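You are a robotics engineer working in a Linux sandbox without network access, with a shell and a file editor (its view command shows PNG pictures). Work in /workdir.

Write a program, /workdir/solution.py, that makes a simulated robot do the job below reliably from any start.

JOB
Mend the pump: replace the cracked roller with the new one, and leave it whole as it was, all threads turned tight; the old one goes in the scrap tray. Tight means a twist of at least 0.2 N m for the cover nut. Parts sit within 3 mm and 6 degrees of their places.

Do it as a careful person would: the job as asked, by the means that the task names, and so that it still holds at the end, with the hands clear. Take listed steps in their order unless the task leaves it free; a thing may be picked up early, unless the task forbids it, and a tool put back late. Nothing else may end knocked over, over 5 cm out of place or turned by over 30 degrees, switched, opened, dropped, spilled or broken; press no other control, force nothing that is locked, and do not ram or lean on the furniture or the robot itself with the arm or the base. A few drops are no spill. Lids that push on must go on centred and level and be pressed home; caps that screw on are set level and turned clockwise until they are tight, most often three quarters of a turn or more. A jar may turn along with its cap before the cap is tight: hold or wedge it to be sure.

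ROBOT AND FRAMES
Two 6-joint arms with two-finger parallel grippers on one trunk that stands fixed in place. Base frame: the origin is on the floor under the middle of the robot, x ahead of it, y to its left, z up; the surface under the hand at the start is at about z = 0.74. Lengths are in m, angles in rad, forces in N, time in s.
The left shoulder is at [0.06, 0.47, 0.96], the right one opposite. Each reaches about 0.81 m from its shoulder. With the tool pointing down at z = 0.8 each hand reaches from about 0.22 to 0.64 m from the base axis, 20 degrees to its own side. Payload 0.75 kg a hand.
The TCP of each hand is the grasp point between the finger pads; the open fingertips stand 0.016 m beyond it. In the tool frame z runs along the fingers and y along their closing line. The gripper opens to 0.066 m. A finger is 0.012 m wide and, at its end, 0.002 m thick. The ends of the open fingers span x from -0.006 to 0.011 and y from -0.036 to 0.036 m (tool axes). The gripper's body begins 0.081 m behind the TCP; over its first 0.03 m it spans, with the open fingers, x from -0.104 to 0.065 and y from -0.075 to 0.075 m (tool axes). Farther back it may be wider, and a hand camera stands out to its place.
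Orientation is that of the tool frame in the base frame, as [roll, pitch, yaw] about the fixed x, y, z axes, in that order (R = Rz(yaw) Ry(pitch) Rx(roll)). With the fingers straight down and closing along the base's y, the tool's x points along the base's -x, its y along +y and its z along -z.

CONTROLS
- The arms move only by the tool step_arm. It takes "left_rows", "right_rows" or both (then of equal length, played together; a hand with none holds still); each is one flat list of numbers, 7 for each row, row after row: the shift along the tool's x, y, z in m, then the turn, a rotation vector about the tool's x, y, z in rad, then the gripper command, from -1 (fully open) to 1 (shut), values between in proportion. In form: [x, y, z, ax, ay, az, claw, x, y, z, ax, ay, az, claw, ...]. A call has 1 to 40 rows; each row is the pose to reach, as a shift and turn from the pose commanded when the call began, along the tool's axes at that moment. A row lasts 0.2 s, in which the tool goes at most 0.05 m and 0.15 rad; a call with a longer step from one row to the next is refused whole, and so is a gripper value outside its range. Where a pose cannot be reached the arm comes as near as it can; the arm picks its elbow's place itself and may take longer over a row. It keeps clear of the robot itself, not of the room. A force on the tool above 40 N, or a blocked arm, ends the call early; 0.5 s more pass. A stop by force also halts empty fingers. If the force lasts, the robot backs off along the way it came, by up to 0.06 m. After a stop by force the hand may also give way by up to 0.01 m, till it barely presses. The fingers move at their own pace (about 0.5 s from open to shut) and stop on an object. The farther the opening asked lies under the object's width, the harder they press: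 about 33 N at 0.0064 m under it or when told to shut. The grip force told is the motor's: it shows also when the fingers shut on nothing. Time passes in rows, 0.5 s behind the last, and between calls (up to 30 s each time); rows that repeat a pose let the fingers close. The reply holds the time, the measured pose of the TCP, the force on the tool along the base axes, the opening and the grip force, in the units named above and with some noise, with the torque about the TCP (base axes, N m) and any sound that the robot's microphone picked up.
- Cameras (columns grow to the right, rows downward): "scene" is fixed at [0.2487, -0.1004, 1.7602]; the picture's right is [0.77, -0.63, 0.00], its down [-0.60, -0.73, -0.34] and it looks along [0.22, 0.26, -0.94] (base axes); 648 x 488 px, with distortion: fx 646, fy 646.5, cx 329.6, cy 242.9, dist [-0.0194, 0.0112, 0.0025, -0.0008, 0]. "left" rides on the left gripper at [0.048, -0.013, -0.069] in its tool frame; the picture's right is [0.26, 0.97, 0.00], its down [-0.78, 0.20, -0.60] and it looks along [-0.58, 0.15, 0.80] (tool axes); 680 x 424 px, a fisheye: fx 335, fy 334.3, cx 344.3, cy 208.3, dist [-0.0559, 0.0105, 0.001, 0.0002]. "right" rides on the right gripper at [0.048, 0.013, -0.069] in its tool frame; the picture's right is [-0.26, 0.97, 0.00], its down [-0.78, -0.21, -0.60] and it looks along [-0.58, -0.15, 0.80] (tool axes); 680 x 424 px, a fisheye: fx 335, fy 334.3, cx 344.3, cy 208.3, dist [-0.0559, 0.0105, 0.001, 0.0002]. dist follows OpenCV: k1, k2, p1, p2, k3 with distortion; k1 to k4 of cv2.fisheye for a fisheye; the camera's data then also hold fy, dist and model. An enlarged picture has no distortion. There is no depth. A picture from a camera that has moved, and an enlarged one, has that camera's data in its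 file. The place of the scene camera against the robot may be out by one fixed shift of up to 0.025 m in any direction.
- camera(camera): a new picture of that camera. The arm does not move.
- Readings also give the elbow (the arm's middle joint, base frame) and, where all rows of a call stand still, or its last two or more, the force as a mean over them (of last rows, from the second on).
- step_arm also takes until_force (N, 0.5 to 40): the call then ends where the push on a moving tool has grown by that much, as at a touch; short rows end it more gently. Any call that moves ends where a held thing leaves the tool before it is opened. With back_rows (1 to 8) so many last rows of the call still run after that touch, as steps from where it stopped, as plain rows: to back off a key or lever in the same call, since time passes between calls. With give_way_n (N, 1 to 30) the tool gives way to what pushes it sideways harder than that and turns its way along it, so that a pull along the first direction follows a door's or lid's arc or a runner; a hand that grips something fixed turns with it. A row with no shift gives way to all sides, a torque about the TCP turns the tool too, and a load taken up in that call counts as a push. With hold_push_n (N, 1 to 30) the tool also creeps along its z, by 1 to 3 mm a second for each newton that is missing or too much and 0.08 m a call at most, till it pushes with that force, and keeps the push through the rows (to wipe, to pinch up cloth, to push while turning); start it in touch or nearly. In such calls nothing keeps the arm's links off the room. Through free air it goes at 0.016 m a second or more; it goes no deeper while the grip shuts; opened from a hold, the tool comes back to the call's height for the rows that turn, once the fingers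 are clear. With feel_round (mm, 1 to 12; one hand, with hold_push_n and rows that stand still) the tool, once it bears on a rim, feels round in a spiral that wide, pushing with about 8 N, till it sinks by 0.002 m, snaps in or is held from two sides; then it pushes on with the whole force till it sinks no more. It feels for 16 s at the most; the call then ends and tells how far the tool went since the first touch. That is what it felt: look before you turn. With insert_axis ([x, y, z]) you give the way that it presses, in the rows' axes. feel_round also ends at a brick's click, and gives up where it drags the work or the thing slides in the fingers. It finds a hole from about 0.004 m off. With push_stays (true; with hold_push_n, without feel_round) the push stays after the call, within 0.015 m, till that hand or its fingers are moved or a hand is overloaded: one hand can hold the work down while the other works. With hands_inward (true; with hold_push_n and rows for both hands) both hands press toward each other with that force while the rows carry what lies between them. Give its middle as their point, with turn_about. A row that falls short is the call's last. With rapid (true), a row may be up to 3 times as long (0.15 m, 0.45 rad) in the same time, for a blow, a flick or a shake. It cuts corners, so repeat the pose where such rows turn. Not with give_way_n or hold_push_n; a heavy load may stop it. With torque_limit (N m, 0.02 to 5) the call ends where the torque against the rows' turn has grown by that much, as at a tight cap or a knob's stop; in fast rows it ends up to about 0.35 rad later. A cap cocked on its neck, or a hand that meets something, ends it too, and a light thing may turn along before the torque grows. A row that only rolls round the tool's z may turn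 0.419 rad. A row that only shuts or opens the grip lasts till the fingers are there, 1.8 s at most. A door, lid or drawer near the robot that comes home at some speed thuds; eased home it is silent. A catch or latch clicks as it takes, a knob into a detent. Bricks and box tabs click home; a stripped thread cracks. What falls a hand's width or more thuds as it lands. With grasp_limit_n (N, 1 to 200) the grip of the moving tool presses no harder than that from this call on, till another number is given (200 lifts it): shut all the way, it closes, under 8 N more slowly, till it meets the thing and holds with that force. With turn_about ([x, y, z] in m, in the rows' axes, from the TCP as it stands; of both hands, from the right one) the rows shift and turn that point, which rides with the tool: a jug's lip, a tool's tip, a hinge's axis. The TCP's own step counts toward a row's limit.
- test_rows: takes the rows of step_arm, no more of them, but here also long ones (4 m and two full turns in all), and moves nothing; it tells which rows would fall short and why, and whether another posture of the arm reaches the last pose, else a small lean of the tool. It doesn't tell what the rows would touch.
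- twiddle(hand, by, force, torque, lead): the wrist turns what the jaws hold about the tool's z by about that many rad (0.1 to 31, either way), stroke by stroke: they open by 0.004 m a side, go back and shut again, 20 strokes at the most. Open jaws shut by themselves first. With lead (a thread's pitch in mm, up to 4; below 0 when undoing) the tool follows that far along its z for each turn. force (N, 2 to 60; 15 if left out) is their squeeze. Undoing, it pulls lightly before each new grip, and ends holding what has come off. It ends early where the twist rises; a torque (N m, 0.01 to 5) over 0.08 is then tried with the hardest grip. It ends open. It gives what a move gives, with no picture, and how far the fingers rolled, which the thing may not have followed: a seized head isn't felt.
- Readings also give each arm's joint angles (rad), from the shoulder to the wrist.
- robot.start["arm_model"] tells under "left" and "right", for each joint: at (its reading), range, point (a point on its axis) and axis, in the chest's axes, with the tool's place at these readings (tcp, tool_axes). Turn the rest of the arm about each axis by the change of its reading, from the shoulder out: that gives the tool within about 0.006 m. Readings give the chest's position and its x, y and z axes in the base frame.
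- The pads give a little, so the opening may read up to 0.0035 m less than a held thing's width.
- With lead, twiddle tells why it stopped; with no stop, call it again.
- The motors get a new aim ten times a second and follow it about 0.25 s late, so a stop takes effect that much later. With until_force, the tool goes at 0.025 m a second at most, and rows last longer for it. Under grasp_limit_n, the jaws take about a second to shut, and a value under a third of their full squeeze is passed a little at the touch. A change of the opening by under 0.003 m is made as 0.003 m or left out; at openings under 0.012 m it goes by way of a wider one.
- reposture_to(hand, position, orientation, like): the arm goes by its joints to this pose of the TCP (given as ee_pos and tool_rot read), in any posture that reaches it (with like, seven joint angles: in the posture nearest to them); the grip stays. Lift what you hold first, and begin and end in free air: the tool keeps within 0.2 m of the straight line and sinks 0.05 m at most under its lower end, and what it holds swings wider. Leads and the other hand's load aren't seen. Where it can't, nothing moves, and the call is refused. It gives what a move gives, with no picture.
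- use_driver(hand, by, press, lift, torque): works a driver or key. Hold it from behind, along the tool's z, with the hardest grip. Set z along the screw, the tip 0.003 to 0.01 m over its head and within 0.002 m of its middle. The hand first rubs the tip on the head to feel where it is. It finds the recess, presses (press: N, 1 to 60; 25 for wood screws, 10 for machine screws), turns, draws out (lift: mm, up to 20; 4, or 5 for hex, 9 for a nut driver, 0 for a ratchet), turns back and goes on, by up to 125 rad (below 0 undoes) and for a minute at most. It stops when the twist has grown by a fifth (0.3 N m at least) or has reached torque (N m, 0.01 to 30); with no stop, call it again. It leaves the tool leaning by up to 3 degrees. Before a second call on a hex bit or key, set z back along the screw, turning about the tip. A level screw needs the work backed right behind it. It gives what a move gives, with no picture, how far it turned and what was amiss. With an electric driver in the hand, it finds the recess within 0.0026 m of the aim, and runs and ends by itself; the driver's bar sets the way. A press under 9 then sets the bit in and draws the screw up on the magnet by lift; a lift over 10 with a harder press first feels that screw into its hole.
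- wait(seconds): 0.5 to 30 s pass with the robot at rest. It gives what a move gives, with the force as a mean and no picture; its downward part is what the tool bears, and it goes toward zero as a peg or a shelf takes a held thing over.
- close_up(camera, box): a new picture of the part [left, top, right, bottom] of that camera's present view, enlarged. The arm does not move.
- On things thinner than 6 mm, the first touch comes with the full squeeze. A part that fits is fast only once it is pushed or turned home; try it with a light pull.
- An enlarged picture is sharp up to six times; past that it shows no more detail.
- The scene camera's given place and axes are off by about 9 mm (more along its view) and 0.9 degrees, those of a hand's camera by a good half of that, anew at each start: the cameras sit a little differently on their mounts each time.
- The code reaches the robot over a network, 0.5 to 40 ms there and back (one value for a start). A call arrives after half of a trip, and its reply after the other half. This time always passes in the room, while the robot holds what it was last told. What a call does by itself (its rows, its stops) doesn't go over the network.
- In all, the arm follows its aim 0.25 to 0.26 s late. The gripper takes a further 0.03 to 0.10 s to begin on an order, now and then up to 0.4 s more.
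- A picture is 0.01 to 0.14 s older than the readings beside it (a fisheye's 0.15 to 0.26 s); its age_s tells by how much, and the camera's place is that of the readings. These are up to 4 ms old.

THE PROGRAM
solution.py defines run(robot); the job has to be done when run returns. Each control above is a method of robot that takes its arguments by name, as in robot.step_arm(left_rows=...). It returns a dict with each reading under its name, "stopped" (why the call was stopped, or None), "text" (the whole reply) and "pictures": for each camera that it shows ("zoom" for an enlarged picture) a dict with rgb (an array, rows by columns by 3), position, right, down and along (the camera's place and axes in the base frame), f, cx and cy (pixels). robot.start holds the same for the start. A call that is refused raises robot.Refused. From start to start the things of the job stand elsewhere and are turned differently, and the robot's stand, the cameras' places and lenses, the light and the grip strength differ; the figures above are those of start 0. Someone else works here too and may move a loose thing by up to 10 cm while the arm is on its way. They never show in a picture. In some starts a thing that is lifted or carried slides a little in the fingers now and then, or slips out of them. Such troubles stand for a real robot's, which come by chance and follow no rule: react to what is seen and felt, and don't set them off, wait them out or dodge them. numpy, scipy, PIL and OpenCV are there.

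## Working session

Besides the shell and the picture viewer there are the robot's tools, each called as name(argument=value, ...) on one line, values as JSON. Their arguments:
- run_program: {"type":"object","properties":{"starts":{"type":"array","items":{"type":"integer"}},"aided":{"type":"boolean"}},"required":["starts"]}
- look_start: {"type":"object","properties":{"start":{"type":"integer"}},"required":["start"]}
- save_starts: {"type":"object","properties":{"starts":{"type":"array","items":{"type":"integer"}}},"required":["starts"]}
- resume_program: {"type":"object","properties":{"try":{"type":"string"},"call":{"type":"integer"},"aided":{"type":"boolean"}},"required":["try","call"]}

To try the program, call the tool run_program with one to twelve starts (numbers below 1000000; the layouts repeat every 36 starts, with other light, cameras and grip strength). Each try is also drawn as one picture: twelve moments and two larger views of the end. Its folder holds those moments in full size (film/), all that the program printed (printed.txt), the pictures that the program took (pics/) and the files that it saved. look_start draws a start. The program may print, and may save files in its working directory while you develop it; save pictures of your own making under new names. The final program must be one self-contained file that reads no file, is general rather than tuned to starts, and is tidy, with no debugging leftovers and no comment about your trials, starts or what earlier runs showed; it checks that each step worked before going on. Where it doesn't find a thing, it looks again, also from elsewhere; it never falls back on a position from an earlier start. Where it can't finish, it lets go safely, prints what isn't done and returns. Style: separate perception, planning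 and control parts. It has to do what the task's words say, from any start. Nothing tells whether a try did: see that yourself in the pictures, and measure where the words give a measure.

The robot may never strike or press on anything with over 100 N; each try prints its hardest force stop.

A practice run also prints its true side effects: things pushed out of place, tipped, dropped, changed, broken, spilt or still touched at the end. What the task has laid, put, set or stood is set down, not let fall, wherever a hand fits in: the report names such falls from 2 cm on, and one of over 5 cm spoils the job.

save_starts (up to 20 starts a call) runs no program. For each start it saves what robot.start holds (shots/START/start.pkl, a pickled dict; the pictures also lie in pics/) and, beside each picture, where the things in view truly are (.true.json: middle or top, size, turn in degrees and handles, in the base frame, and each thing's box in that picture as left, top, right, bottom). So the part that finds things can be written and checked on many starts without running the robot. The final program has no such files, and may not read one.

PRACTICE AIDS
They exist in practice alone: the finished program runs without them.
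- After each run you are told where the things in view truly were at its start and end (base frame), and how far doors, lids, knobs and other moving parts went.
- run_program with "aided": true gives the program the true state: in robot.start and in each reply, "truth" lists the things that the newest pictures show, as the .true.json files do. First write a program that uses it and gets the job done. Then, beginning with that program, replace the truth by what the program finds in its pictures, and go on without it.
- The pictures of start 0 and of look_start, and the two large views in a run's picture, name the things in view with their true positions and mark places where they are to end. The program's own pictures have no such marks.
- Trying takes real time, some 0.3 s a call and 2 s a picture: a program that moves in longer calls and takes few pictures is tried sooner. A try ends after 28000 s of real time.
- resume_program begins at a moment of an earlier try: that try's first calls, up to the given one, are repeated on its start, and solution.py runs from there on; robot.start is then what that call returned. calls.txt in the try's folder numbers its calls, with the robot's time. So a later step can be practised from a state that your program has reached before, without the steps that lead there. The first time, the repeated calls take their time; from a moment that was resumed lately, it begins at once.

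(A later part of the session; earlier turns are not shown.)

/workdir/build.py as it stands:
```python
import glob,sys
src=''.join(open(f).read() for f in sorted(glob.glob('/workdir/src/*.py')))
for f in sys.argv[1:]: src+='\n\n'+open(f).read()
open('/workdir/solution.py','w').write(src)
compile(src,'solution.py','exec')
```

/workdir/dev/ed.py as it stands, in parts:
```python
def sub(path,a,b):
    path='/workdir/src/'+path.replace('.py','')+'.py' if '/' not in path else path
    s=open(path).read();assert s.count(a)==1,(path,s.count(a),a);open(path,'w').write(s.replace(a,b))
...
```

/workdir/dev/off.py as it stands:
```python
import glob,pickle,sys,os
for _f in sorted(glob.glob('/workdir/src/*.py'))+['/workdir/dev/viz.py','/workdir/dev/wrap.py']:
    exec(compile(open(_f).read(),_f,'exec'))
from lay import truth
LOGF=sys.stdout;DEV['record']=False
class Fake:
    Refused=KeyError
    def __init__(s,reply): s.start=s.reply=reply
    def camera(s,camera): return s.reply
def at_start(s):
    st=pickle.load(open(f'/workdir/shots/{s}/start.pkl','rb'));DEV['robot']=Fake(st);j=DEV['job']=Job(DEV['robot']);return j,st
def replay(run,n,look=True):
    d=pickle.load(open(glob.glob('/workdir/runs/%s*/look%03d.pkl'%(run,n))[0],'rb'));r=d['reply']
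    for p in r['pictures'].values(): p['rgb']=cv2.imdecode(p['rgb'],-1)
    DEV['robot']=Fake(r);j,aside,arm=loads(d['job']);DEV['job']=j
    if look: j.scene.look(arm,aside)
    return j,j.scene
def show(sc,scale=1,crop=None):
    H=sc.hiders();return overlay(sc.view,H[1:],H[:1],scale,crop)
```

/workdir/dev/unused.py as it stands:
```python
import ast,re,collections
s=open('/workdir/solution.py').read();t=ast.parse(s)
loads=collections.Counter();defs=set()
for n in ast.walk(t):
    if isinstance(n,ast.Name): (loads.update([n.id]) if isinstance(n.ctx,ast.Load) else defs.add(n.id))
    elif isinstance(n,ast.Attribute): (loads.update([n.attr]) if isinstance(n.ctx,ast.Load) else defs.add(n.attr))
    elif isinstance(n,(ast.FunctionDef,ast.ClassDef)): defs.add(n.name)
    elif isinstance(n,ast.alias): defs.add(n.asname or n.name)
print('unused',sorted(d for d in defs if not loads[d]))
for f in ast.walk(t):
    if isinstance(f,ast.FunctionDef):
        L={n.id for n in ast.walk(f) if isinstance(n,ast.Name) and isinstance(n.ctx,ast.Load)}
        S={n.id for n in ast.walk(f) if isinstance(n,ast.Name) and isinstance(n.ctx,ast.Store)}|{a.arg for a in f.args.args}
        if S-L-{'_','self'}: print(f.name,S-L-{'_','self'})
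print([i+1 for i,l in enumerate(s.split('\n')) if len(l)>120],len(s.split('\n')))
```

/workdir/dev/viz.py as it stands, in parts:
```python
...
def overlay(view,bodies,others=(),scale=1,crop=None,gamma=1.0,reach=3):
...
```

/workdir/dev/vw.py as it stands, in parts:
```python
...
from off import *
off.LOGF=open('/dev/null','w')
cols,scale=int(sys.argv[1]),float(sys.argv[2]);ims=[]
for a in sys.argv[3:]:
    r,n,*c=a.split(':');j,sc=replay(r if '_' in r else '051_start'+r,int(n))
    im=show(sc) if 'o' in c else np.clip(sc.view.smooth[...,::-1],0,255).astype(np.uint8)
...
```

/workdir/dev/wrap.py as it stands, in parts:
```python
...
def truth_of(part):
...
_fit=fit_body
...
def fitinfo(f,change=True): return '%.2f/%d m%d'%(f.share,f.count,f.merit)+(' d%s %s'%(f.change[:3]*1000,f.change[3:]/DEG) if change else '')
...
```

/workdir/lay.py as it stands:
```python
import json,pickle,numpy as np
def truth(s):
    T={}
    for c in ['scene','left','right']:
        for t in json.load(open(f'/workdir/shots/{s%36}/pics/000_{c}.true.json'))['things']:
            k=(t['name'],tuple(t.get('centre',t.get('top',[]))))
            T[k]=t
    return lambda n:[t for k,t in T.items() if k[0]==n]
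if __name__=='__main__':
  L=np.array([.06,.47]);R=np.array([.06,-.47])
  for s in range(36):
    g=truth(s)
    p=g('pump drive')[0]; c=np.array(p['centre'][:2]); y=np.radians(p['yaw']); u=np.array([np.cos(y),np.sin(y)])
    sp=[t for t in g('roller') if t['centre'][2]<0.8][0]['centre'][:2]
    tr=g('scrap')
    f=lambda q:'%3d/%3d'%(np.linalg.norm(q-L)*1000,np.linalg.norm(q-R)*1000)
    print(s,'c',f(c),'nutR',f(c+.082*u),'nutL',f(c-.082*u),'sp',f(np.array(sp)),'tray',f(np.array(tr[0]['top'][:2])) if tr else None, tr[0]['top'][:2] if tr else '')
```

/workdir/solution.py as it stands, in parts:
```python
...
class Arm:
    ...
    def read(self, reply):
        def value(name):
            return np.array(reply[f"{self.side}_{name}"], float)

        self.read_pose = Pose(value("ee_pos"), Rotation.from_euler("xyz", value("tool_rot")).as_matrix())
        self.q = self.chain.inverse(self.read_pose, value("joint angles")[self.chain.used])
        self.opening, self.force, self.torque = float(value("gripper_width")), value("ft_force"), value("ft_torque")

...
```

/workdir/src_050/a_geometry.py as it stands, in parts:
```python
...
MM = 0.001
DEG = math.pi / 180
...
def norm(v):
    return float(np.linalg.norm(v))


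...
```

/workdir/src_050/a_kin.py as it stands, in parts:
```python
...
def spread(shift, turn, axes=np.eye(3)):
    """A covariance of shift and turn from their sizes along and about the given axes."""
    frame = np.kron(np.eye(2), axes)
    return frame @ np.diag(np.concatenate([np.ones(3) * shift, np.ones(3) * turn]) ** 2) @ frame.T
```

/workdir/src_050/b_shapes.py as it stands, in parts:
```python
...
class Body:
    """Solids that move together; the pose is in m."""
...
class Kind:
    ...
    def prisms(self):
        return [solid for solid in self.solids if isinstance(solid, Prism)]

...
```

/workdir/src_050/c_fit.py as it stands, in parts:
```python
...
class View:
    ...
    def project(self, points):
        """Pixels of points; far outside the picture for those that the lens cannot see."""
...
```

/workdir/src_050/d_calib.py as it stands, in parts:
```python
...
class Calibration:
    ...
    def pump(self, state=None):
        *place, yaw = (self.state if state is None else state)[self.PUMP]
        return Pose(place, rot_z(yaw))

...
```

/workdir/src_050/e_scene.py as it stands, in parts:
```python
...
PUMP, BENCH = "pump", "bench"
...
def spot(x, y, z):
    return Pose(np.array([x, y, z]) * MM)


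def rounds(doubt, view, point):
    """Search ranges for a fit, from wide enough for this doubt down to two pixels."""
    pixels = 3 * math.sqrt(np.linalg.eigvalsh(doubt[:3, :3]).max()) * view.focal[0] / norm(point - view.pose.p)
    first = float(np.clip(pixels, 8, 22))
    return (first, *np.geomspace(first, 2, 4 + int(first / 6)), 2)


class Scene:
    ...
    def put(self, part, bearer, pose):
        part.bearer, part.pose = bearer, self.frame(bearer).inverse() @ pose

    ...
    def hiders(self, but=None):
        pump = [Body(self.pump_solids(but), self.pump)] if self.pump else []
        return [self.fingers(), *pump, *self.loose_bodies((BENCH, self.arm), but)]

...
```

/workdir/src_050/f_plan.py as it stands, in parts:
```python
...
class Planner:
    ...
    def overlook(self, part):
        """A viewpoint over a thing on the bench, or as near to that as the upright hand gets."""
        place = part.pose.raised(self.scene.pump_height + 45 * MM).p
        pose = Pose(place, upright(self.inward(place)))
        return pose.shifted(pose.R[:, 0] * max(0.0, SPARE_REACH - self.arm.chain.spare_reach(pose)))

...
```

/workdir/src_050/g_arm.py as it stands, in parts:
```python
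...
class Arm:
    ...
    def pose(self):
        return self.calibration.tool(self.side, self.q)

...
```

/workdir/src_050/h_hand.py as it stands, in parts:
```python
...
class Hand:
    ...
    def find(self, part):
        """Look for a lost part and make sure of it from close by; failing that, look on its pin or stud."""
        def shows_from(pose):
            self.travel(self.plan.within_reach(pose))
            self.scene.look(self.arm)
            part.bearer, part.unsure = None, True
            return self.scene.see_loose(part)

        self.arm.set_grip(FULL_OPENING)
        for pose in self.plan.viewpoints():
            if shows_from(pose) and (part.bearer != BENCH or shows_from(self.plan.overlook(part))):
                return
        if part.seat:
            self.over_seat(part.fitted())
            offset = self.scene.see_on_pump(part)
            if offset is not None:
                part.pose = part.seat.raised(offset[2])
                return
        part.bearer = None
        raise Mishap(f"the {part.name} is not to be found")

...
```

View /workdir/m.png

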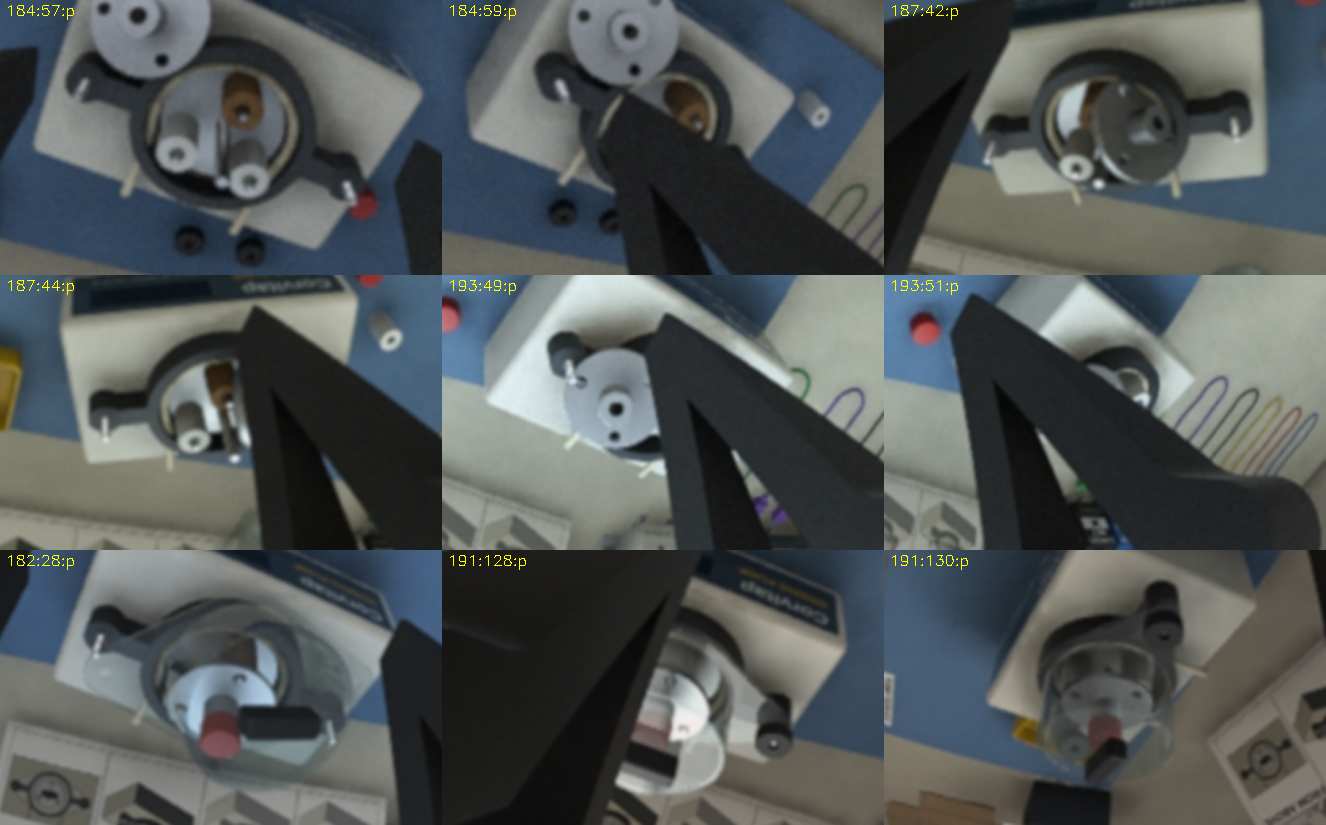

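```bash
cd /workdir; cat src/c_fit.py src/c_search.py; sed -n 1,107p src/a_geometry.py
```

```text
# ============================================================================ perception: pictures and contours

PIXEL_MIDDLE, PLAIN_FOCAL = 0.5, 335
FISHEYE_RIM = 58 * DEG


class View:
    """One picture of a hand camera, plain or enlarged, with the camera's pose (x right, y down, z ahead)."""

    def __init__(self, picture, pose=None):
        self.smooth = cv2.GaussianBlur(np.asarray(picture["rgb"], np.float32), (0, 0), 0.8)
        self.pose = pose or camera_pose(picture)
        self.focal = np.array([picture["f"], picture.get("fy", picture["f"])], float)
        self.centre = np.array([picture["cx"], picture["cy"]], float) - PIXEL_MIDDLE
        self.fisheye = list(picture["dist"]) if picture.get("model") == "fisheye" else None
        self.size = np.array(self.smooth.shape[1::-1])

    def project(self, points):
        """Pixels of points; far outside the picture for those that the lens cannot see."""
        local = (np.asarray(points, float) - self.pose.p) @ self.pose.R
        xy = local[..., :2] / np.maximum(local[..., 2:], 1e-6)
        if self.fisheye:
            r = np.maximum(np.linalg.norm(xy, axis=-1, keepdims=True), 1e-9)
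            theta = np.arctan(r)
            xy = xy / r * theta * np.polyval([*self.fisheye[3::-1], 1], theta ** 2)
            xy = np.where(theta > FISHEYE_RIM, 1e3, xy)
        return xy * self.focal + self.centre

    def inside(self, pixels, margin=2):
        return np.all((pixels >= margin) & (pixels <= self.size - 1 - margin), axis=-1)

    def colours(self, pixels):
        """Colours at a 2-D array of pixels."""
        grid = np.clip(pixels, -10, 5000).astype(np.float32)
        return cv2.remap(self.smooth, grid[..., 0], grid[..., 1], cv2.INTER_LINEAR, borderMode=cv2.BORDER_REPLICATE)


def camera_pose(picture):
    axes = np.column_stack([picture["right"], picture["down"], picture["along"]])
    return Pose(picture["position"], rot(rotvec(axes)))


def cast(bodies, eye, rays, skip=None):
    """Distance to the first solid along each ray, and its material.

    skip is (body, numbers): for each ray, the one solid of that body that it passes through.
    """
    depth, material = np.full(len(rays), np.inf), np.zeros(len(rays), int)
    for body in bodies:
        start, local = body.pose.inverse()(eye) / MM, rays @ body.pose.R
        for number, solid in enumerate(body.solids):
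            if solid.colour == "glass":
                continue
            t = solid.hit(start, local) * MM
            nearer = t < depth
            if skip is not None and body is skip[0]:
                nearer &= skip[1] != number
            depth[nearer], material[nearer] = t[nearer], MATERIALS.index(solid.colour)
    return depth, material


@dataclass
class Contour:
    """Visible contour points of a body (in its frame) and the step in colour expected across each."""
    points: np.ndarray
    normals: np.ndarray
    step: np.ndarray
    weight: np.ndarray

    def __getitem__(self, chosen):
        return Contour(*(values[chosen] for values in vars(self).values()))

    def __len__(self):
        return len(self.points)


def visible_contour(body, others, view):
    eye = view.pose.p
    local_eye = body.pose.inverse()(eye) / MM
    pieces = [(k, s, *s.edges(local_eye)) for k, s in enumerate(body.solids) if s.weight]
    points, normals = (np.concatenate([piece[i] for piece in pieces]) for i in (2, 3))
    number, own, weight, shade = np.vstack([
        np.tile([k, MATERIALS.index(s.colour), s.weight, getattr(s, "shade", 0)], (len(p), 1))
        for k, s, p, _ in pieces]).T
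    number, own, points = number.astype(int), own.astype(int), points * MM
    probes = body.pose(points + 0.4 * MM * normals) - eye
    depth, behind = cast([body, *others], eye, unit(probes), (body, number))
    step = np.where(shade[:, None], shade[:, None] * PALETTE[MATERIALS.index("white")], PALETTE[own] - PALETTE[behind])
    strength = np.linalg.norm(step, axis=1)
    on_board = (behind == 0) & (PALETTE[own].sum(axis=1) > 250)
    step[on_board] -= 0.7 * step[on_board].mean(axis=1, keepdims=True)
    keep = (depth > np.linalg.norm(probes, axis=1) - 1.5 * MM) & (strength > 55)
    keep &= ((behind != MATERIALS.index("unknown")) | (shade != 0)) & view.inside(view.project(body.pose(points)), 4)
    return Contour(points, normals, unit(step), weight)[keep]


def image_frame(contour, pose, view):
    """Pixels of the contour points and their outward normals in the picture."""
    points = pose(contour.points)
    along = np.cross(contour.normals @ pose.R.T, unit(points - view.pose.p))
    pixels = view.project(points)
    tangent = unit(view.project(points + 1e-5 * along) - pixels)
    normal = np.column_stack([tangent[:, 1], -tangent[:, 0]])
    outward = view.project(pose(contour.points + 1e-5 * contour.normals)) - pixels
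    return pixels, normal * np.sign(np.sum(normal * outward, axis=1))[:, None]


def edge_responses(contour, pixels, normals, view, reach):
    """For each point, how well the picture steps as expected, from reach pixels inside to reach outside."""
    offsets = np.arange(-reach - 1, reach + 1.01, 0.5)
    spots = pixels[:, None] + offsets[:, None] * normals[:, None]
    tangents = (normals[:, ::-1] * (1, -1))[:, None]
    colours = sum(view.colours(spots + side * tangents) for side in (-1.2, 0, 1.2)) / 3
    profile = np.einsum("nkc,nc->nk", colours, contour.step)
    slope = (profile[:, :-2] - profile[:, 2:]) * view.inside(spots[:, 1:-1], 1)
    return offsets[1:-1], slope / (colours.mean(axis=(1, 2))[:, None] + 25)


def find_edges(contour, pixels, normals, view, reach):
    """Offsets in pixels to the best edge near each point, and how far each can be trusted (0 to 1)."""
    offsets, response = edge_responses(contour, pixels, normals, view, reach)
    middle = response[:, 1:-1]
    peaks = (middle >= response[:, :-2]) & (middle > response[:, 2:]) & (middle > 0)
    score = np.where(peaks, np.sqrt(np.maximum(middle, 0)) * np.exp(-0.5 * (offsets[1:-1] / reach) ** 2), 0)
    rows, best = np.arange(len(pixels)), score.argmax(axis=1) + 1
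    before, peak, after = (response[rows, best + i] for i in (-1, 0, 1))
    fine = 0.25 * (before - after) / np.minimum(before - 2 * peak + after, -1e-9)
    trust = np.clip((peak - 0.012) / 0.05, 0, 1) * (score.max(axis=1) > 0)
    return offsets[best] + np.clip(fine, -0.25, 0.25), trust


@dataclass
class Fit:
    """A fitted pose with its uncertainty (shift, turn), and the share and count of contour points found.

    merit is the number of points that show plainly, less that of the others.
    """
    pose: Pose
    share: float
    count: int
    merit: float
    change: np.ndarray
    covariance: np.ndarray

    def surprise(self, doubt):
        """How unlikely the change is for this doubt: the square of so many standard deviations."""
        return float(self.change @ np.linalg.solve(doubt, self.change))


def fit_body(body, others, view, doubt, pivot, reaches):
    """Move a body till its contour lies on the edges in the view.

    doubt is the covariance of its given pose at the pivot; reaches are the search ranges of the
    rounds, in pixels of a hand camera's plain picture.
    """
    stiffness = np.linalg.inv(doubt)
    change, result = np.zeros(6), Fit(body.pose, 0.0, 0, 0.0, np.zeros(6), doubt)
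    for reach in reaches:
        moved = Body(body.solids, nudged(body.pose, change, pivot))
        contour = visible_contour(moved, others, view)
        if len(contour) < 5:
            break
        scale = max(1.0, view.focal[0] / PLAIN_FOCAL) ** (1.0 if reach > 3 else 0.5)
        pixels, normals = image_frame(contour, moved.pose, view)
        offsets, trust = find_edges(contour, pixels, normals, view, math.ceil(reach * scale))
        slopes = [np.sum((view.project(nudged(body.pose, change + d, pivot)(contour.points)) - pixels) * normals, 1)
                  for d in np.eye(6) * 1e-5]
        slopes = np.column_stack(slopes) / 1e-5
        trust = trust * (np.abs(slopes).max(axis=1) < 1e6)
        slopes, offsets, weight = slopes / scale, offsets / scale, contour.weight
        step, noise = np.zeros(6), max(1.0, reach / 4)
        for width in np.geomspace(reach, max(0.5, reach / 6), 8):
            w = trust * weight / (1 + ((offsets - slopes @ step) / width) ** 2) ** 2 / noise ** 2
            information = slopes.T @ (slopes * w[:, None]) + stiffness
            step = np.linalg.solve(information, slopes.T @ (w * offsets) - stiffness @ change)
        change = change + step
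        good = (np.abs(offsets - slopes @ step) * weight < 1.0) & (trust > 0.1)
        result = Fit(nudged(body.pose, change, pivot), float(np.average(good, weights=weight)), int(good.sum()),
                     float(np.sum(2 * good * trust - 1)), change, np.linalg.inv(information))
    return result


# ============================================================================ perception: searching the bench by colour

CELL = 3 * MM
GRID = np.stack(np.meshgrid(np.arange(0.12, 0.78, CELL), np.arange(-0.36, 0.66, CELL), indexing="ij"), axis=-1)
BOARD_COLOUR = np.array([85.0, 115.0, 145.0])


def cell_points(height):
    return np.dstack([GRID, np.full(GRID.shape[:2], height)])


def mean_over(layer, offsets):
    """For each cell of the grid, the mean of a layer at these offsets from it."""
    cells = np.round(offsets / CELL).astype(int)
    half, (rows, columns) = np.abs(cells).max(), layer.shape
    padded = np.pad(layer, half)
    return sum(padded[i:i + rows, j:j + columns] for i, j in cells + half) / len(cells)


def tints(view):
    """How much each pixel belongs to each class of colour, with the blue board as the white balance."""
    rgb = view.smooth + 3
    bluish = (rgb[..., 2] - rgb[..., 0] > 0.11 * rgb.sum(axis=2)) & (rgb.sum(axis=2) > 150)
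    if bluish.sum() > 2000:
        rgb = rgb * (BOARD_COLOUR / np.percentile(rgb[bluish], 60, axis=0)).astype(np.float32)
    light = rgb.sum(axis=2) / BOARD_COLOUR.sum()
    r, g, b = np.moveaxis(rgb / rgb.sum(axis=2, keepdims=True), 2, 0)
    board = ramp(b - r, 0.09, 0.12) * ramp(light, 0.25, 0.35)
    grey = ramp(np.abs(b - r), 0.14, 0.09)
    yellow = ramp(g - b, 0.14, 0.2) * ramp(r - g, -0.02, 0.02)
    return {"board": board,
            "light": grey * ramp(light, 0.72, 0.95),
            "dark": ramp(light, 0.8, 0.62) * (1 - board) * ramp(r - b, 0.2, 0.1),
            "red": ramp(r - g, 0.17, 0.24),
            "brown": ramp(r - b, 0.1, 0.17) * ramp(r - g, 0.24, 0.17) * ramp(r - g, 0.02, 0.05) * (1 - yellow),
            "yellow": yellow}


def open_pixels(view, hiders, level):
    """The part of a picture that the lens shows and that no solid of these bodies above the level hides."""
    columns, rows = np.meshgrid(np.arange(view.size[0]), np.arange(view.size[1]))
    seen = np.hypot(columns - view.centre[0], rows - view.centre[1]) < 0.92 * view.focal[0] * FISHEYE_RIM
    hidden = np.zeros(seen.shape, np.uint8)
    for body in hiders:
        for solid in body.solids:
            if isinstance(solid, (Prism, Hull)):
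                skin = body.pose(solid.skin() * MM)
                pixels = view.project(skin)
                pixels = pixels[np.abs(pixels).max(axis=1) < 2000].astype(np.int32)
                if len(pixels) and skin[:, 2].max() > level + 3 * MM:
                    cv2.fillConvexPoly(hidden, cv2.convexHull(pixels), 1)
    return seen & (cv2.dilate(hidden, np.ones((5, 5), np.uint8)) == 0)


class Chart:
    """The tints of one view laid out on the bench's grid: 1 for yes, -1 for no, 0 where hidden."""

    def __init__(self, view, level, hiders):
        self.view, self.level, self.pixels = view, level, {}
        seen = open_pixels(view, hiders, level)
        self.votes = {name: ((2 * tint - 1) * seen).astype(np.float32) for name, tint in tints(view).items()}

    def layer(self, tint, height):
        if height not in self.pixels:
            pixels = self.view.project(cell_points(self.level + height * MM))
            self.pixels[height] = np.clip(pixels, -10, 5000).astype(np.float32)
        return cv2.remap(self.votes[tint], self.pixels[height], None, cv2.INTER_LINEAR)

    def vote(self, tint, points):
        pixels = np.clip(self.view.project(points), -10, 5000).astype(np.float32)
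        return float(cv2.remap(self.votes[tint], pixels[None], None, cv2.INTER_LINEAR).mean())

    def match(self, kind, bonus=0.0, count=1):
        """The best places for a thing of this kind, as (score, pose); bonus is added to the map of scores.

        The tint of its first probe has to show.
        """
        layers = [np.max([probe.sign * self.layer(probe.tint, z) for z in probe.heights], axis=0)
                  for probe in kind.probes]
        yaws = np.arange(0, math.pi, CELL * 2 / (kind.radius * MM)) if kind.flat_sided else [0.0]
        scores = np.zeros((len(yaws), *GRID.shape[:2]), np.float32)
        for score, yaw in zip(scores, yaws):
            own, *others = (mean_over(layer, probe.points @ rot_z(yaw)[:2, :2].T * MM)
                            for probe, layer in zip(kind.probes, layers))
            score[:] = np.minimum((own + sum(others)) / len(layers), own > 0.1)
        best, found = scores.max(axis=0), []
        ranking = cv2.GaussianBlur(best, (0, 0), 0.8) + bonus
        for _ in range(count):
            i, j = np.unravel_index(ranking.argmax(), ranking.shape)
            found.append((float(best[i, j]), Pose([*GRID[i, j], self.level], rot_z(yaws[scores[:, i, j].argmax()]))))
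            ranking = ranking - 9 * (np.linalg.norm(GRID - GRID[i, j], axis=2) < 20 * MM)
        return found
"""Mend the dosing pump: swap the cracked roller for the new one and close the pump up again.

Parts of the program: geometry, shapes of the things, perception, planning, control, the job.
All poses are in the base frame as the working arm reads it. The hand camera tells where the
pump and the parts lie in that frame, afresh at every place, which cancels the arm's own errors.
"""
import math
from dataclasses import dataclass, field, replace
from functools import cache, partial

import cv2
import numpy as np
from scipy import ndimage
from scipy.spatial import ConvexHull
from scipy.spatial.transform import Rotation

# ============================================================================ geometry

MM = 0.001
DEG = math.pi / 180
UP = np.array([0.0, 0.0, 1.0])


def unit(v):
    v = np.asarray(v, float)
    return v / np.maximum(np.linalg.norm(v, axis=-1, keepdims=True), 1e-12)


def norm(v):
    return float(np.linalg.norm(v))


def wrap(angle, period=2 * math.pi):
    return (angle + period / 2) % period - period / 2


def ramp(values, low, high):
    return np.clip((values - low) / (high - low), 0, 1)


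def circle(radius, count, first=0.0):
    angles = first + np.arange(count) * 2 * math.pi / count
    return radius * np.column_stack([np.cos(angles), np.sin(angles)])


def rot(vector):
    return Rotation.from_rotvec(np.asarray(vector, float)).as_matrix()


def rot_z(angle):
    return rot(UP * angle)


def upright(heading):
    """The tool's axes with the fingers down and its camera on the side of this heading."""
    return rot_z(heading) @ np.diag([1.0, -1.0, -1.0])


def rotvec(matrix):
    return Rotation.from_matrix(matrix).as_rotvec()


def swing(a, b):
    """The smallest rotation that takes direction a to direction b."""
    axis = np.cross(a, b)
    return rot(unit(axis) * math.atan2(norm(axis), float(np.dot(a, b))))


def angle_between(a, b):
    return math.atan2(norm(np.cross(a, b)), float(np.dot(a, b)))


class Pose:
    """A rigid transform: place p and axes R."""

    def __init__(self, p=(0, 0, 0), R=np.eye(3)):
        self.p, self.R = np.array(p, float), np.array(R, float)

    def __matmul__(self, other):
        return Pose(self.R @ other.p + self.p, self.R @ other.R)

    def __call__(self, points):
        return np.asarray(points, float) @ self.R.T + self.p

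    def inverse(self):
        return Pose(-self.R.T @ self.p, self.R.T)

    def shifted(self, shift):
        return Pose(self.p + shift, self.R)

    def raised(self, height):
        return self.shifted(UP * height)

    def spun(self, angle):
        return Pose(self.p, rot_z(angle) @ self.R)

    def turned(self, vector, about):
        turn = rot(vector)
        return Pose(about + turn @ (self.p - about), turn @ self.R)

    @property
    def axis(self):
        return self.R[:, 2]

    @property
    def yaw(self):
        return math.atan2(self.R[1, 0], self.R[0, 0])
```

```bash
cd /workdir; cat src/g_arm.py; cat dev/viz.py | head -30; cat dev/ed.py
```

```text
# ============================================================================ control: one arm

FULL_OPENING = 0.066
SHUT = 0.0
SHOULDER, ROLL = np.eye(6)[[1, 5]]


class Arm:
    """Moves one hand to true poses, making up for the friction of its joints."""
    FRICTION = np.array([1.8, 12.5, 4.0, 0.8, 0.7, 1.0]) * 1e-3
    CAUTION = np.array([20.0, 20.0, 30.0, 10.0, 15.0, 40.0]) * 1e-3
    LIFT = 5.0

    def __init__(self, robot, side, calibration):
        self.robot, self.side, self.calibration = robot, side, calibration
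        self.chain = calibration.chains[side]
        self.ways, self.grip = np.zeros(6), FULL_OPENING
        self.read(robot.start)
        self.aim = self.q.copy()

    def read(self, reply):
        def value(name):
            return np.array(reply[f"{self.side}_{name}"], float)

        self.read_pose = Pose(value("ee_pos"), Rotation.from_euler("xyz", value("tool_rot")).as_matrix())
        self.q = self.chain.inverse(self.read_pose, value("joint angles")[self.chain.used])
        self.opening, self.force, self.torque = float(value("gripper_width")), value("ft_force"), value("ft_torque")

    @property
    def pose(self):
        return self.calibration.tool(self.side, self.q)

    def joints_for(self, pose, near=None):
        """The joint readings at which the tool truly has this pose."""
        near = self.q if near is None else near
        true = self.chain.inverse(pose, near + self.calibration.joint_errors(self.side, near))
        return true - self.calibration.joint_errors(self.side, true)

    def send(self, aims, grips=None, may_stop=False, **options):
        """Play joint aims as rows and tell whether they ran to the end. After a stop the aim is where the arm rests."""
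        origin = self.chain.forward(self.aim)[0].inverse()
        grips = [self.grip] * len(aims) if grips is None else grips
        rows = []
        for aim, grip in zip(aims, grips):
            step = origin @ self.chain.forward(aim)[0]
            rows += [*step.p, *rotvec(step.R), np.clip(1 - 2 * grip / FULL_OPENING, -1, 1)]
        reply = self.robot.step_arm(**{f"{self.side}_rows": [round(float(x), 6) for x in rows]}, **options)
        self.read(reply)
        stopped = reply["stopped"] or ("out of reach" if "out of reach" in reply["text"] else None)
        self.aim, self.grip = (self.q if stopped else aims[-1]).copy(), grips[-1]
        if stopped and not may_stop:
            raise Mishap(stopped)
        return not stopped

    def line(self, target, step):
        """Joint readings along a straight line to the target, eased in and out.

        The wrist rolls the way that stays inside its range.
        """
        start, q = self.pose, self.q
        tilt = rotvec(swing(start.axis, target.axis))
        tilted = Pose(target.p, rot(tilt) @ start.R)
        roll = wrap(self.joints_for(target)[5]) - self.joints_for(tilted)[5]
        count = max(1, math.ceil(max(norm(target.p - start.p) / step, math.hypot(norm(tilt), roll) / 0.13)))
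        weights = np.ones(count) if count < 3 else np.concatenate([[0.5], np.ones(count - 1), [0.5]])
        path = []
        for part in np.cumsum(weights) / weights.sum():
            q = self.joints_for(Pose(start.p + part * (target.p - start.p), rot(part * tilt) @ start.R), q)
            path.append(q + part * roll * ROLL)
        return path

    def against_friction(self, path):
        """Aims that lead each joint by its friction the way that it has to go."""
        turning_point, aims = self.q, []
        for q in path:
            ahead = (q - turning_point) * self.ways > 0
            going = ahead | (np.abs(q - turning_point) > 0.7e-3)
            self.ways = np.where(going, np.sign(q - turning_point), self.ways)
            turning_point = np.where(going, q, turning_point)
            aims.append(q + self.ways * self.FRICTION)
        return aims

    def follow(self, path, rest=1, free=True):
        """Go along a path. In free air, further rows are reckoned from where the joints have come to rest."""
        aims = self.against_friction(path)
        aims = [*self.steps_to(aims[0])[:-1], *aims, *aims[-1:] * rest]
        for first in range(0, len(aims), 40):
            self.send(aims[first:first + 40])
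        if free and rest:
            self.aim = self.q + self.ways * self.FRICTION

    def steps_to(self, aim):
        gap = difference(self.chain.forward(aim)[0], self.chain.forward(self.aim)[0])
        count = math.ceil(max(norm(gap[:3]) / 0.03, norm(gap[3:]) / 0.14, 1))
        return list(np.linspace(self.aim, aim, count + 1)[1:])

    def move(self, target, step=0.03, rest=2, free=True):
        self.follow(self.line(target, step), rest, free)

    def settle(self, target, within=0.6 * MM, height=1.5 * MM, patience=4):
        """Go to a pose and correct till the readings agree with it; after some tries, less will do."""
        change = difference(target, self.pose)
        if norm(change[:3]) > 5 * MM or norm(change[3:]) > 2 * DEG:
            self.move(target, 0.012)
        scale = 1 / np.array([within, within, height, 0.8 * DEG, 0.8 * DEG, 0.8 * DEG])
        for allowed in (*np.ones(patience), *np.geomspace(1.2, 4.5, 8)):
            miss = difference(target, self.pose) * scale
            if max(norm(miss[:2]), abs(miss[2]), norm(miss[3:])) < allowed:
                return
            slopes = self.chain.forward(self.q)[1] * scale[:, None]
            change = np.linalg.solve(slopes.T @ slopes + np.diag(self.CAUTION ** -2), slopes.T @ miss)
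            self.follow([self.q + 0.85 * change])
        raise Mishap("the hand does not get to its place")

    def swung(self, q, height):
        """These joint readings, with the hand so much higher by a turn of the shoulder alone."""
        return q + SHOULDER * height / self.chain.forward(q)[1][2, 1]

    def sink(self, depth):
        """Lower the hand by the shoulder alone, so that its way does not depend on which joints stick."""
        rows = max(1, math.ceil(depth / (2.5 * MM)))
        self.follow(np.linspace(self.q, self.swung(self.q, -depth), rows + 1)[1:], free=False)

    def drag(self, shift):
        """Move a heavy thing sideways, lifting a little; the aim goes on ahead while the hand stays behind."""
        goal, ahead, way = self.pose.p + shift, self.pose, unit(shift)
        while (goal - self.pose.p) @ way > 1 * MM and norm(ahead.p - self.pose.p) < 45 * MM:
            lift = np.clip(0.25 * (self.force[2] + self.LIFT), -1.5, 3) * MM
            ahead = ahead.shifted(4 * MM * way + lift * UP)
            if not self.send(self.against_friction([self.joints_for(ahead)]), may_stop=True):
                return

    def slack(self):
        """The aim at which no joint pushes either way."""
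        self.ways = np.zeros(6)
        return self.q

    def set_grip(self, opening, rows=1):
        self.send([self.aim] * rows, [opening] * rows)

    def let_go(self, opening):
        """Take the strain off, then open."""
        aims = self.steps_to(self.slack())
        self.send(aims + aims[-1:] * 3, [self.grip] * (len(aims) + 1) + [opening] * 2, may_stop=True)
        if self.opening < opening - 3 * MM:
            self.set_grip(opening, 3)
import sys;sys.path.insert(0,'/workdir')
from mont import mont
def overlay(view,bodies,others=(),scale=1,crop=None,gamma=1.0,reach=3):
    im=np.ascontiguousarray((255*(view.smooth/255)**gamma).astype(np.uint8)[:,:,::-1])
    x0,y0=0,0
    if crop is not None: x0,y0=crop[:2]; im=im[crop[1]:crop[3],crop[0]:crop[2]]
    im=cv2.resize(im,None,fx=scale,fy=scale,interpolation=cv2.INTER_CUBIC)
    for b in bodies:
        c=visible_contour(b,[o for o in list(bodies)+list(others) if o is not b],view)
        if len(c)==0: continue
        px,n=image_frame(c,b.pose,view)
        off,tr=find_edges(c,px,n,view,reach)
        for p,o,t in zip(px,off,tr):
            col=(0,255,0) if abs(o)<1 and t>.1 else (0,0,255)
            cv2.circle(im,tuple(int(v*16) for v in (p-(x0,y0)+.5)*scale-.5),14,col,-1,cv2.LINE_AA,4)
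    return im
def sub(path,a,b):
    path='/workdir/src/'+path.replace('.py','')+'.py' if '/' not in path else path
    s=open(path).read();assert s.count(a)==1,(path,s.count(a),a);open(path,'w').write(s.replace(a,b))
def between(path,a,b,new):
    path='/workdir/src/'+path.replace('.py','')+'.py' if '/' not in path else path
    s=open(path).read();i=s.index(a);j=s.index(b,i) if b else len(s);open(path,'w').write(s[:i]+new+s[j:])
```

```bash
cd /workdir/dev; python3 - <<'E'
from ed import *
sub('h_hand','''            if shows_from(pose) and (part.bearer != BENCH or shows_from(self.plan.overlook(part))):
                return
''','''            if shows_from(pose):
                place = part.pose.p
                if part.bearer != BENCH or shows_from(self.plan.overlook(part)) and norm(part.pose.p - place) < 8 * MM:
                    return
''')
E
cat > t81.py <<'E'
import off,sys,time
from off import *
off.LOGF=open('/dev/null','w')
def tr(sc,part,r,n):
    d=pickle.load(open(glob.glob('/workdir/runs/%s*/look%03d.pkl'%(r,n))[0],'rb'))['reply']['truth']
    off.DEV['truth']=d;b=part.bearer
    return truth_of(part)
ims=[]
for r,n,name in [('184',57,'plate'),('184',59,'plate'),('187',42,'plate'),('193',49,'plate'),('182',28,'cover'),('182',37,'cover')]:
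    r='051_start'+r;j,sc=replay(r,n);part=getattr(sc,name);kind=part.standing;part.bearer=None
    t=time.time();H=sc.hiders(part)
    doubt=spread(np.array([8,8,12])*MM,np.array([12,12,15])*DEG)
    res=[]
    for x in range(-105,106,15):
        for y in range(-60,61,15):
            g=sc.pump@spot(x,y,98);pv=g((0,0,kind.prisms[0].middle*MM))
            f=off._fit(Body(kind.solids,g),H,sc.view,doubt,pv,rounds(doubt,sc.view,pv));res.append(f)
    res.sort(key=lambda f:-f.merit)
    print(r,n,'%.1fs'%(time.time()-t))
    for f in res[:4]:
        sc.put(part,BENCH,f.pose);print('   ',fitinfo(f,False),tr(sc,part,r,n))
    x,y=sc.view.project(sc.pump((0,0,.1))).astype(int);x=np.clip(x,136,544);y=np.clip(y,85,339)
    ims.append(overlay(sc.view,[Body(kind.solids,res[0].pose)],H,2,(x-136,y-85,x+136,y+85)))
cv2.imwrite('/workdir/m.png',np.vstack([np.hstack(ims[i:i+2]) for i in range(0,len(ims),2)]))
E
python3 t81.py
```

```text
051_start184 57 5.2s
    0.77/128 m74 TRUE [ 65. -50.  85.] y-15 t20 | est [ -1.6 -14.1 105.7] y11 t20.3
    0.74/116 m53 TRUE [ 65. -50.  85.] y-15 t20 | est [  2.  -18.2 114.8] y8 t14.0
    0.49/142 m52 TRUE [ 65. -50.  85.] y-15 t20 | est [ 62.9 -44.7  83. ] y-15 t19.8
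    0.65/109 m36 TRUE [ 65. -50.  85.] y-15 t20 | est [ -3.9  -9.8 102.7] y3 t12.1
051_start184 59 4.0s
    0.56/155 m73 TRUE [ 65. -50.  85.] y-15 t20 | est [ 65.7 -47.6  90.6] y-17 t17.1
    0.55/154 m70 TRUE [ 65. -50.  85.] y-15 t20 | est [ 65.6 -47.5  90.4] y-17 t17.1
    0.55/152 m67 TRUE [ 65. -50.  85.] y-15 t20 | est [ 65.8 -47.6  90.7] y-17 t17.0
    0.55/151 m65 TRUE [ 65. -50.  85.] y-15 t20 | est [ 66.  -47.6  91.1] y-17 t16.9
051_start187 42 4.6s
    0.80/84 m56 TRUE [-29. -17. 104.] y-27 t68 | est [25.4 -4.8 95.4] y6 t34.4
    0.77/100 m53 TRUE [-29. -17. 104.] y-27 t68 | est [-11.3 -28.  122.5] y15 t2.0
    0.77/97 m51 TRUE [-29. -17. 104.] y-27 t68 | est [ -9.3 -19.5 105.1] y17 t6.9
    0.75/99 m47 TRUE [-29. -17. 104.] y-27 t68 | est [ -9.7 -25.8 118.3] y14 t5.3
051_start193 49 3.3s
    0.88/141 m122 TRUE [ 50.  -1. 106.] y-24 t23 | est [ 47.5  -0.2 109.9] y-22 t23.0
    0.88/141 m122 TRUE [ 50.  -1. 106.] y-24 t23 | est [ 46.6   0.5 108.7] y-22 t23.3
    0.88/141 m122 TRUE [ 50.  -1. 106.] y-24 t23 | est [ 46.8   0.5 108.9] y-22 t23.3
    0.88/141 m122 TRUE [ 50.  -1. 106.] y-24 t23 | est [ 47.8  -0.4 110.2] y-23 t22.7
051_start182 28 3.8s
    1.00/87 m87 TRUE [ -9. -32.  98.] y13 t25 | est [ -4.4 -12.5  98.8] y11 t25.7
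    1.00/86 m86 TRUE [ -9. -32.  98.] y13 t25 | est [ -3.2 -13.2 101.1] y11 t26.6
    1.00/86 m86 TRUE [ -9. -32.  98.] y13 t25 | est [ -2.2 -13.5 102.8] y11 t27.3
    1.00/86 m86 TRUE [ -9. -32.  98.] y13 t25 | est [ -3.7 -12.8 100.1] y11 t26.2
051_start182 37 2.5s
    0.88/111 m93 TRUE [ -9. -32.  98.] y13 t25 | est [-6.9 29.6 96.7] y20 t17.4
    0.82/102 m80 TRUE [ -9. -32.  98.] y13 t25 | est [-1.  33.8 93.8] y-3 t25.6
    0.75/95 m64 TRUE [ -9. -32.  98.] y13 t25 | est [-2.8 30.7 95.3] y3 t23.8
    0.76/94 m64 TRUE [ -9. -32.  98.] y13 t25 | est [-0.4 40.3 91.8] y8 t19.2
```

View /workdir/m.png

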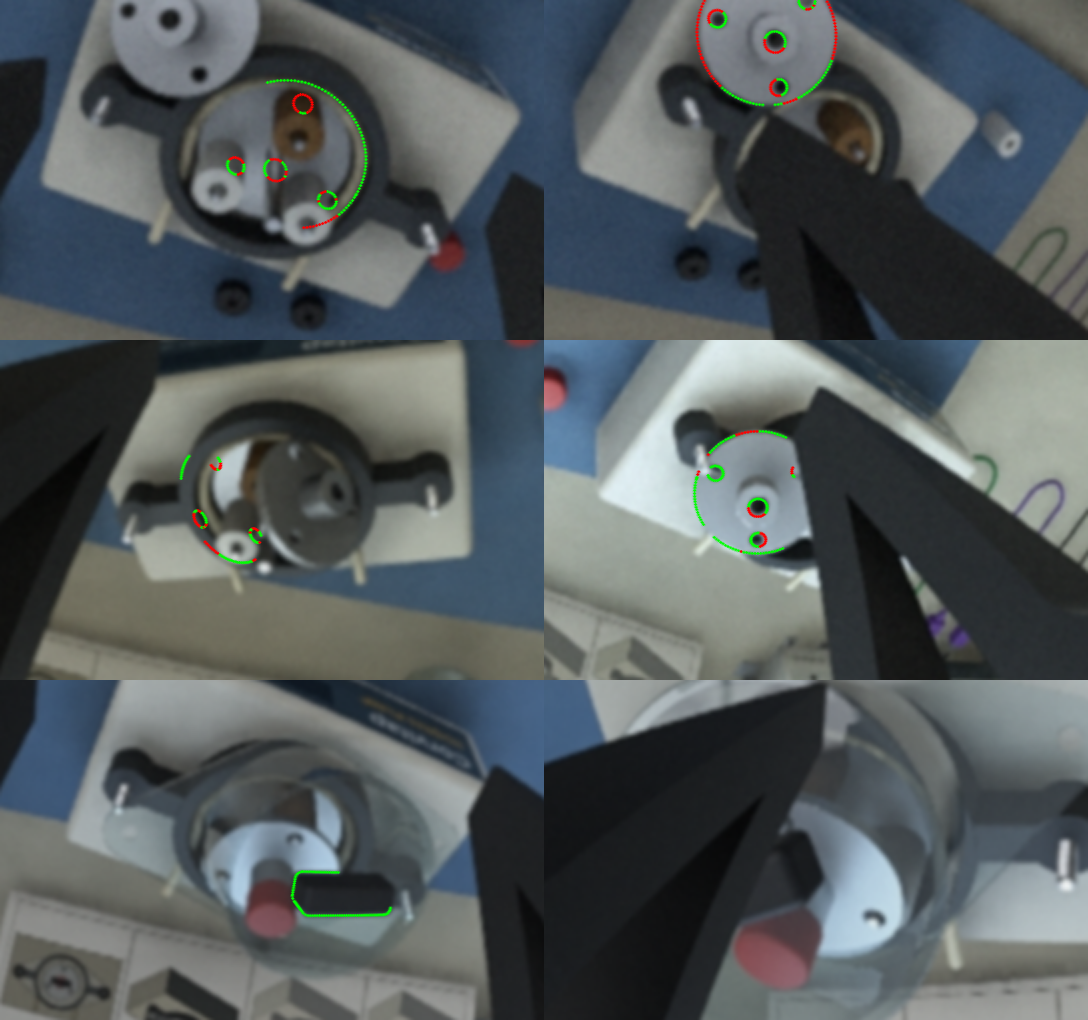

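```bash
cd /workdir; for f in runs/0{25,26,36,37,41,47,48,49,50}_start*/log.txt; do grep -q INJECT $f && continue; awk -v f=$(basename $(dirname $f)) '/^STEP/{s=$0} /> (take_from|park|put_in|set_down|draw_off)/{l=$2" "$3" "$4} /left the tool/&&/! t=/{print f, substr(s,1,34), "|", l, "|", $2}' $f; done; ls runs/047_start218; cat lay.py | head -20
```

```text
025_start60 STEP 8 fit the new roller t=536.2 | set_down new roller | t=572.8
025_start60 STEP 9 fit the roller plate t=622. | put_in_pump roller plate | t=643.9
025_start60 STEP 11 fit the cover t=802.7 | put_in_pump cover t=816 | t=817.6
025_start60 STEP 12 screw on the right cover n | put_in_pump right cover | t=887.1
026_start107 STEP 13 screw on the right cover n | put_in_pump right cover | t=1127.7
026_start78 STEP 11 fit the cover t=781.7 | take_from_bench cover t=782 | t=799.1
026_start80 STEP 2 take off the right cover nu |  | t=558.0
036_start50 STEP 9 fit the roller plate t=643. | put_in_pump roller plate | t=661.3
036_start63 STEP 13 screw on the right cover n | put_in_pump right cover | t=1324.6
037_start120 STEP 4 take off the cover t=491.2 | set_down cover [452.7 | t=512.4
041_start165 STEP 2 take off the right cover nu | set_down right cover | t=195.9
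047_start218 STEP 9 fit the roller plate t=583. | put_in_pump roller plate | t=604.0
047_start235 STEP 6 take off the roller plate t | set_down roller plate | t=518.5
047_start251 STEP 14 leave the pump near its pl | put_in_pump right cover | t=1346.1
048_start229 STEP 13 screw on the right cover n | put_in_pump right cover | t=842.1
048_start232 STEP 2 take off the right cover nu | set_down right cover | t=212.9
050_start253 STEP 4 take off the cover t=427.6 | draw_off cover t=446 | t=450.0
calls.txt
film
film.png
log.txt
look001.pkl
look002.pkl
look003.pkl
look004.pkl
look005.pkl
look006.pkl
look007.pkl
look008.pkl
look009.pkl
look010.pkl
look011.pkl
look012.pkl
look013.pkl
look014.pkl
look015.pkl
look016.pkl
look017.pkl
look018.pkl
look019.pkl
look020.pkl
look021.pkl
look022.pkl
look023.pkl
look024.pkl
look025.pkl
look026.pkl
look027.pkl
look028.pkl
look029.pkl
look030.pkl
look031.pkl
look032.pkl
look033.pkl
look034.pkl
look035.pkl
look036.pkl
look037.pkl
look038.pkl
look039.pkl
look040.pkl
look041.pkl
look042.pkl
look043.pkl
look044.pkl
look045.pkl
look046.pkl
look047.pkl
look048.pkl
look049.pkl
look050.pkl
look051.pkl
look052.pkl
look053.pkl
look054.pkl
look055.pkl
look056.pkl
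look057.pkl
look058.pkl
look059.pkl
look060.pkl
look061.pkl
look062.pkl
look063.pkl
look064.pkl
look065.pkl
look066.pkl
look067.pkl
look068.pkl
look069.pkl
look070.pkl
look071.pkl
look072.pkl
look073.pkl
look074.pkl
look075.pkl
look076.pkl
look077.pkl
look078.pkl
look079.pkl
look080.pkl
look081.pkl
look082.pkl
look083.pkl
look084.pkl
look085.pkl
look086.pkl
look087.pkl
look088.pkl
look089.pkl
look090.pkl
look091.pkl
pics
printed.txt
sends.pkl
solution.py
step00.pkl
step01.pkl
step02.pkl
step03.pkl
step04.pkl
step05.pkl
step06.pkl
step07.pkl
step08.pkl
step09.pkl
step10.pkl
step11.pkl
step12.pkl
step13.pkl
step14.pkl
step15.pkl
step16.pkl
import json,pickle,numpy as np
def truth(s):
    T={}
    for c in ['scene','left','right']:
        for t in json.load(open(f'/workdir/shots/{s%36}/pics/000_{c}.true.json'))['things']:
            k=(t['name'],tuple(t.get('centre',t.get('top',[]))))
            T[k]=t
    return lambda n:[t for k,t in T.items() if k[0]==n]
if __name__=='__main__':
  L=np.array([.06,.47]);R=np.array([.06,-.47])
  for s in range(36):
    g=truth(s)
    p=g('pump drive')[0]; c=np.array(p['centre'][:2]); y=np.radians(p['yaw']); u=np.array([np.cos(y),np.sin(y)])
    sp=[t for t in g('roller') if t['centre'][2]<0.8][0]['centre'][:2]
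    tr=g('scrap')
    f=lambda q:'%3d/%3d'%(np.linalg.norm(q-L)*1000,np.linalg.norm(q-R)*1000)
    print(s,'c',f(c),'nutR',f(c+.082*u),'nutL',f(c-.082*u),'sp',f(np.array(sp)),'tray',f(np.array(tr[0]['top'][:2])) if tr else None, tr[0]['top'][:2] if tr else '')
```

```bash
cd /workdir; python3 build.py; python3 dev/unused.py; awk 'length>120' solution.py | head; python3 -c "import ast;ast.parse(open('solution.py').read())"; grep -n "open(\|INJ\|DEV\|pickle" solution.py; wc -l solution.py; rm -rf src_052; cp -r src src_052
```

```text
unused ['_', '__call__', '__getitem__', '__init__', '__len__', '__matmul__', '__post_init__']
hit {'eye'}
hit {'eye'}
[] 2169
2168 solution.py
```

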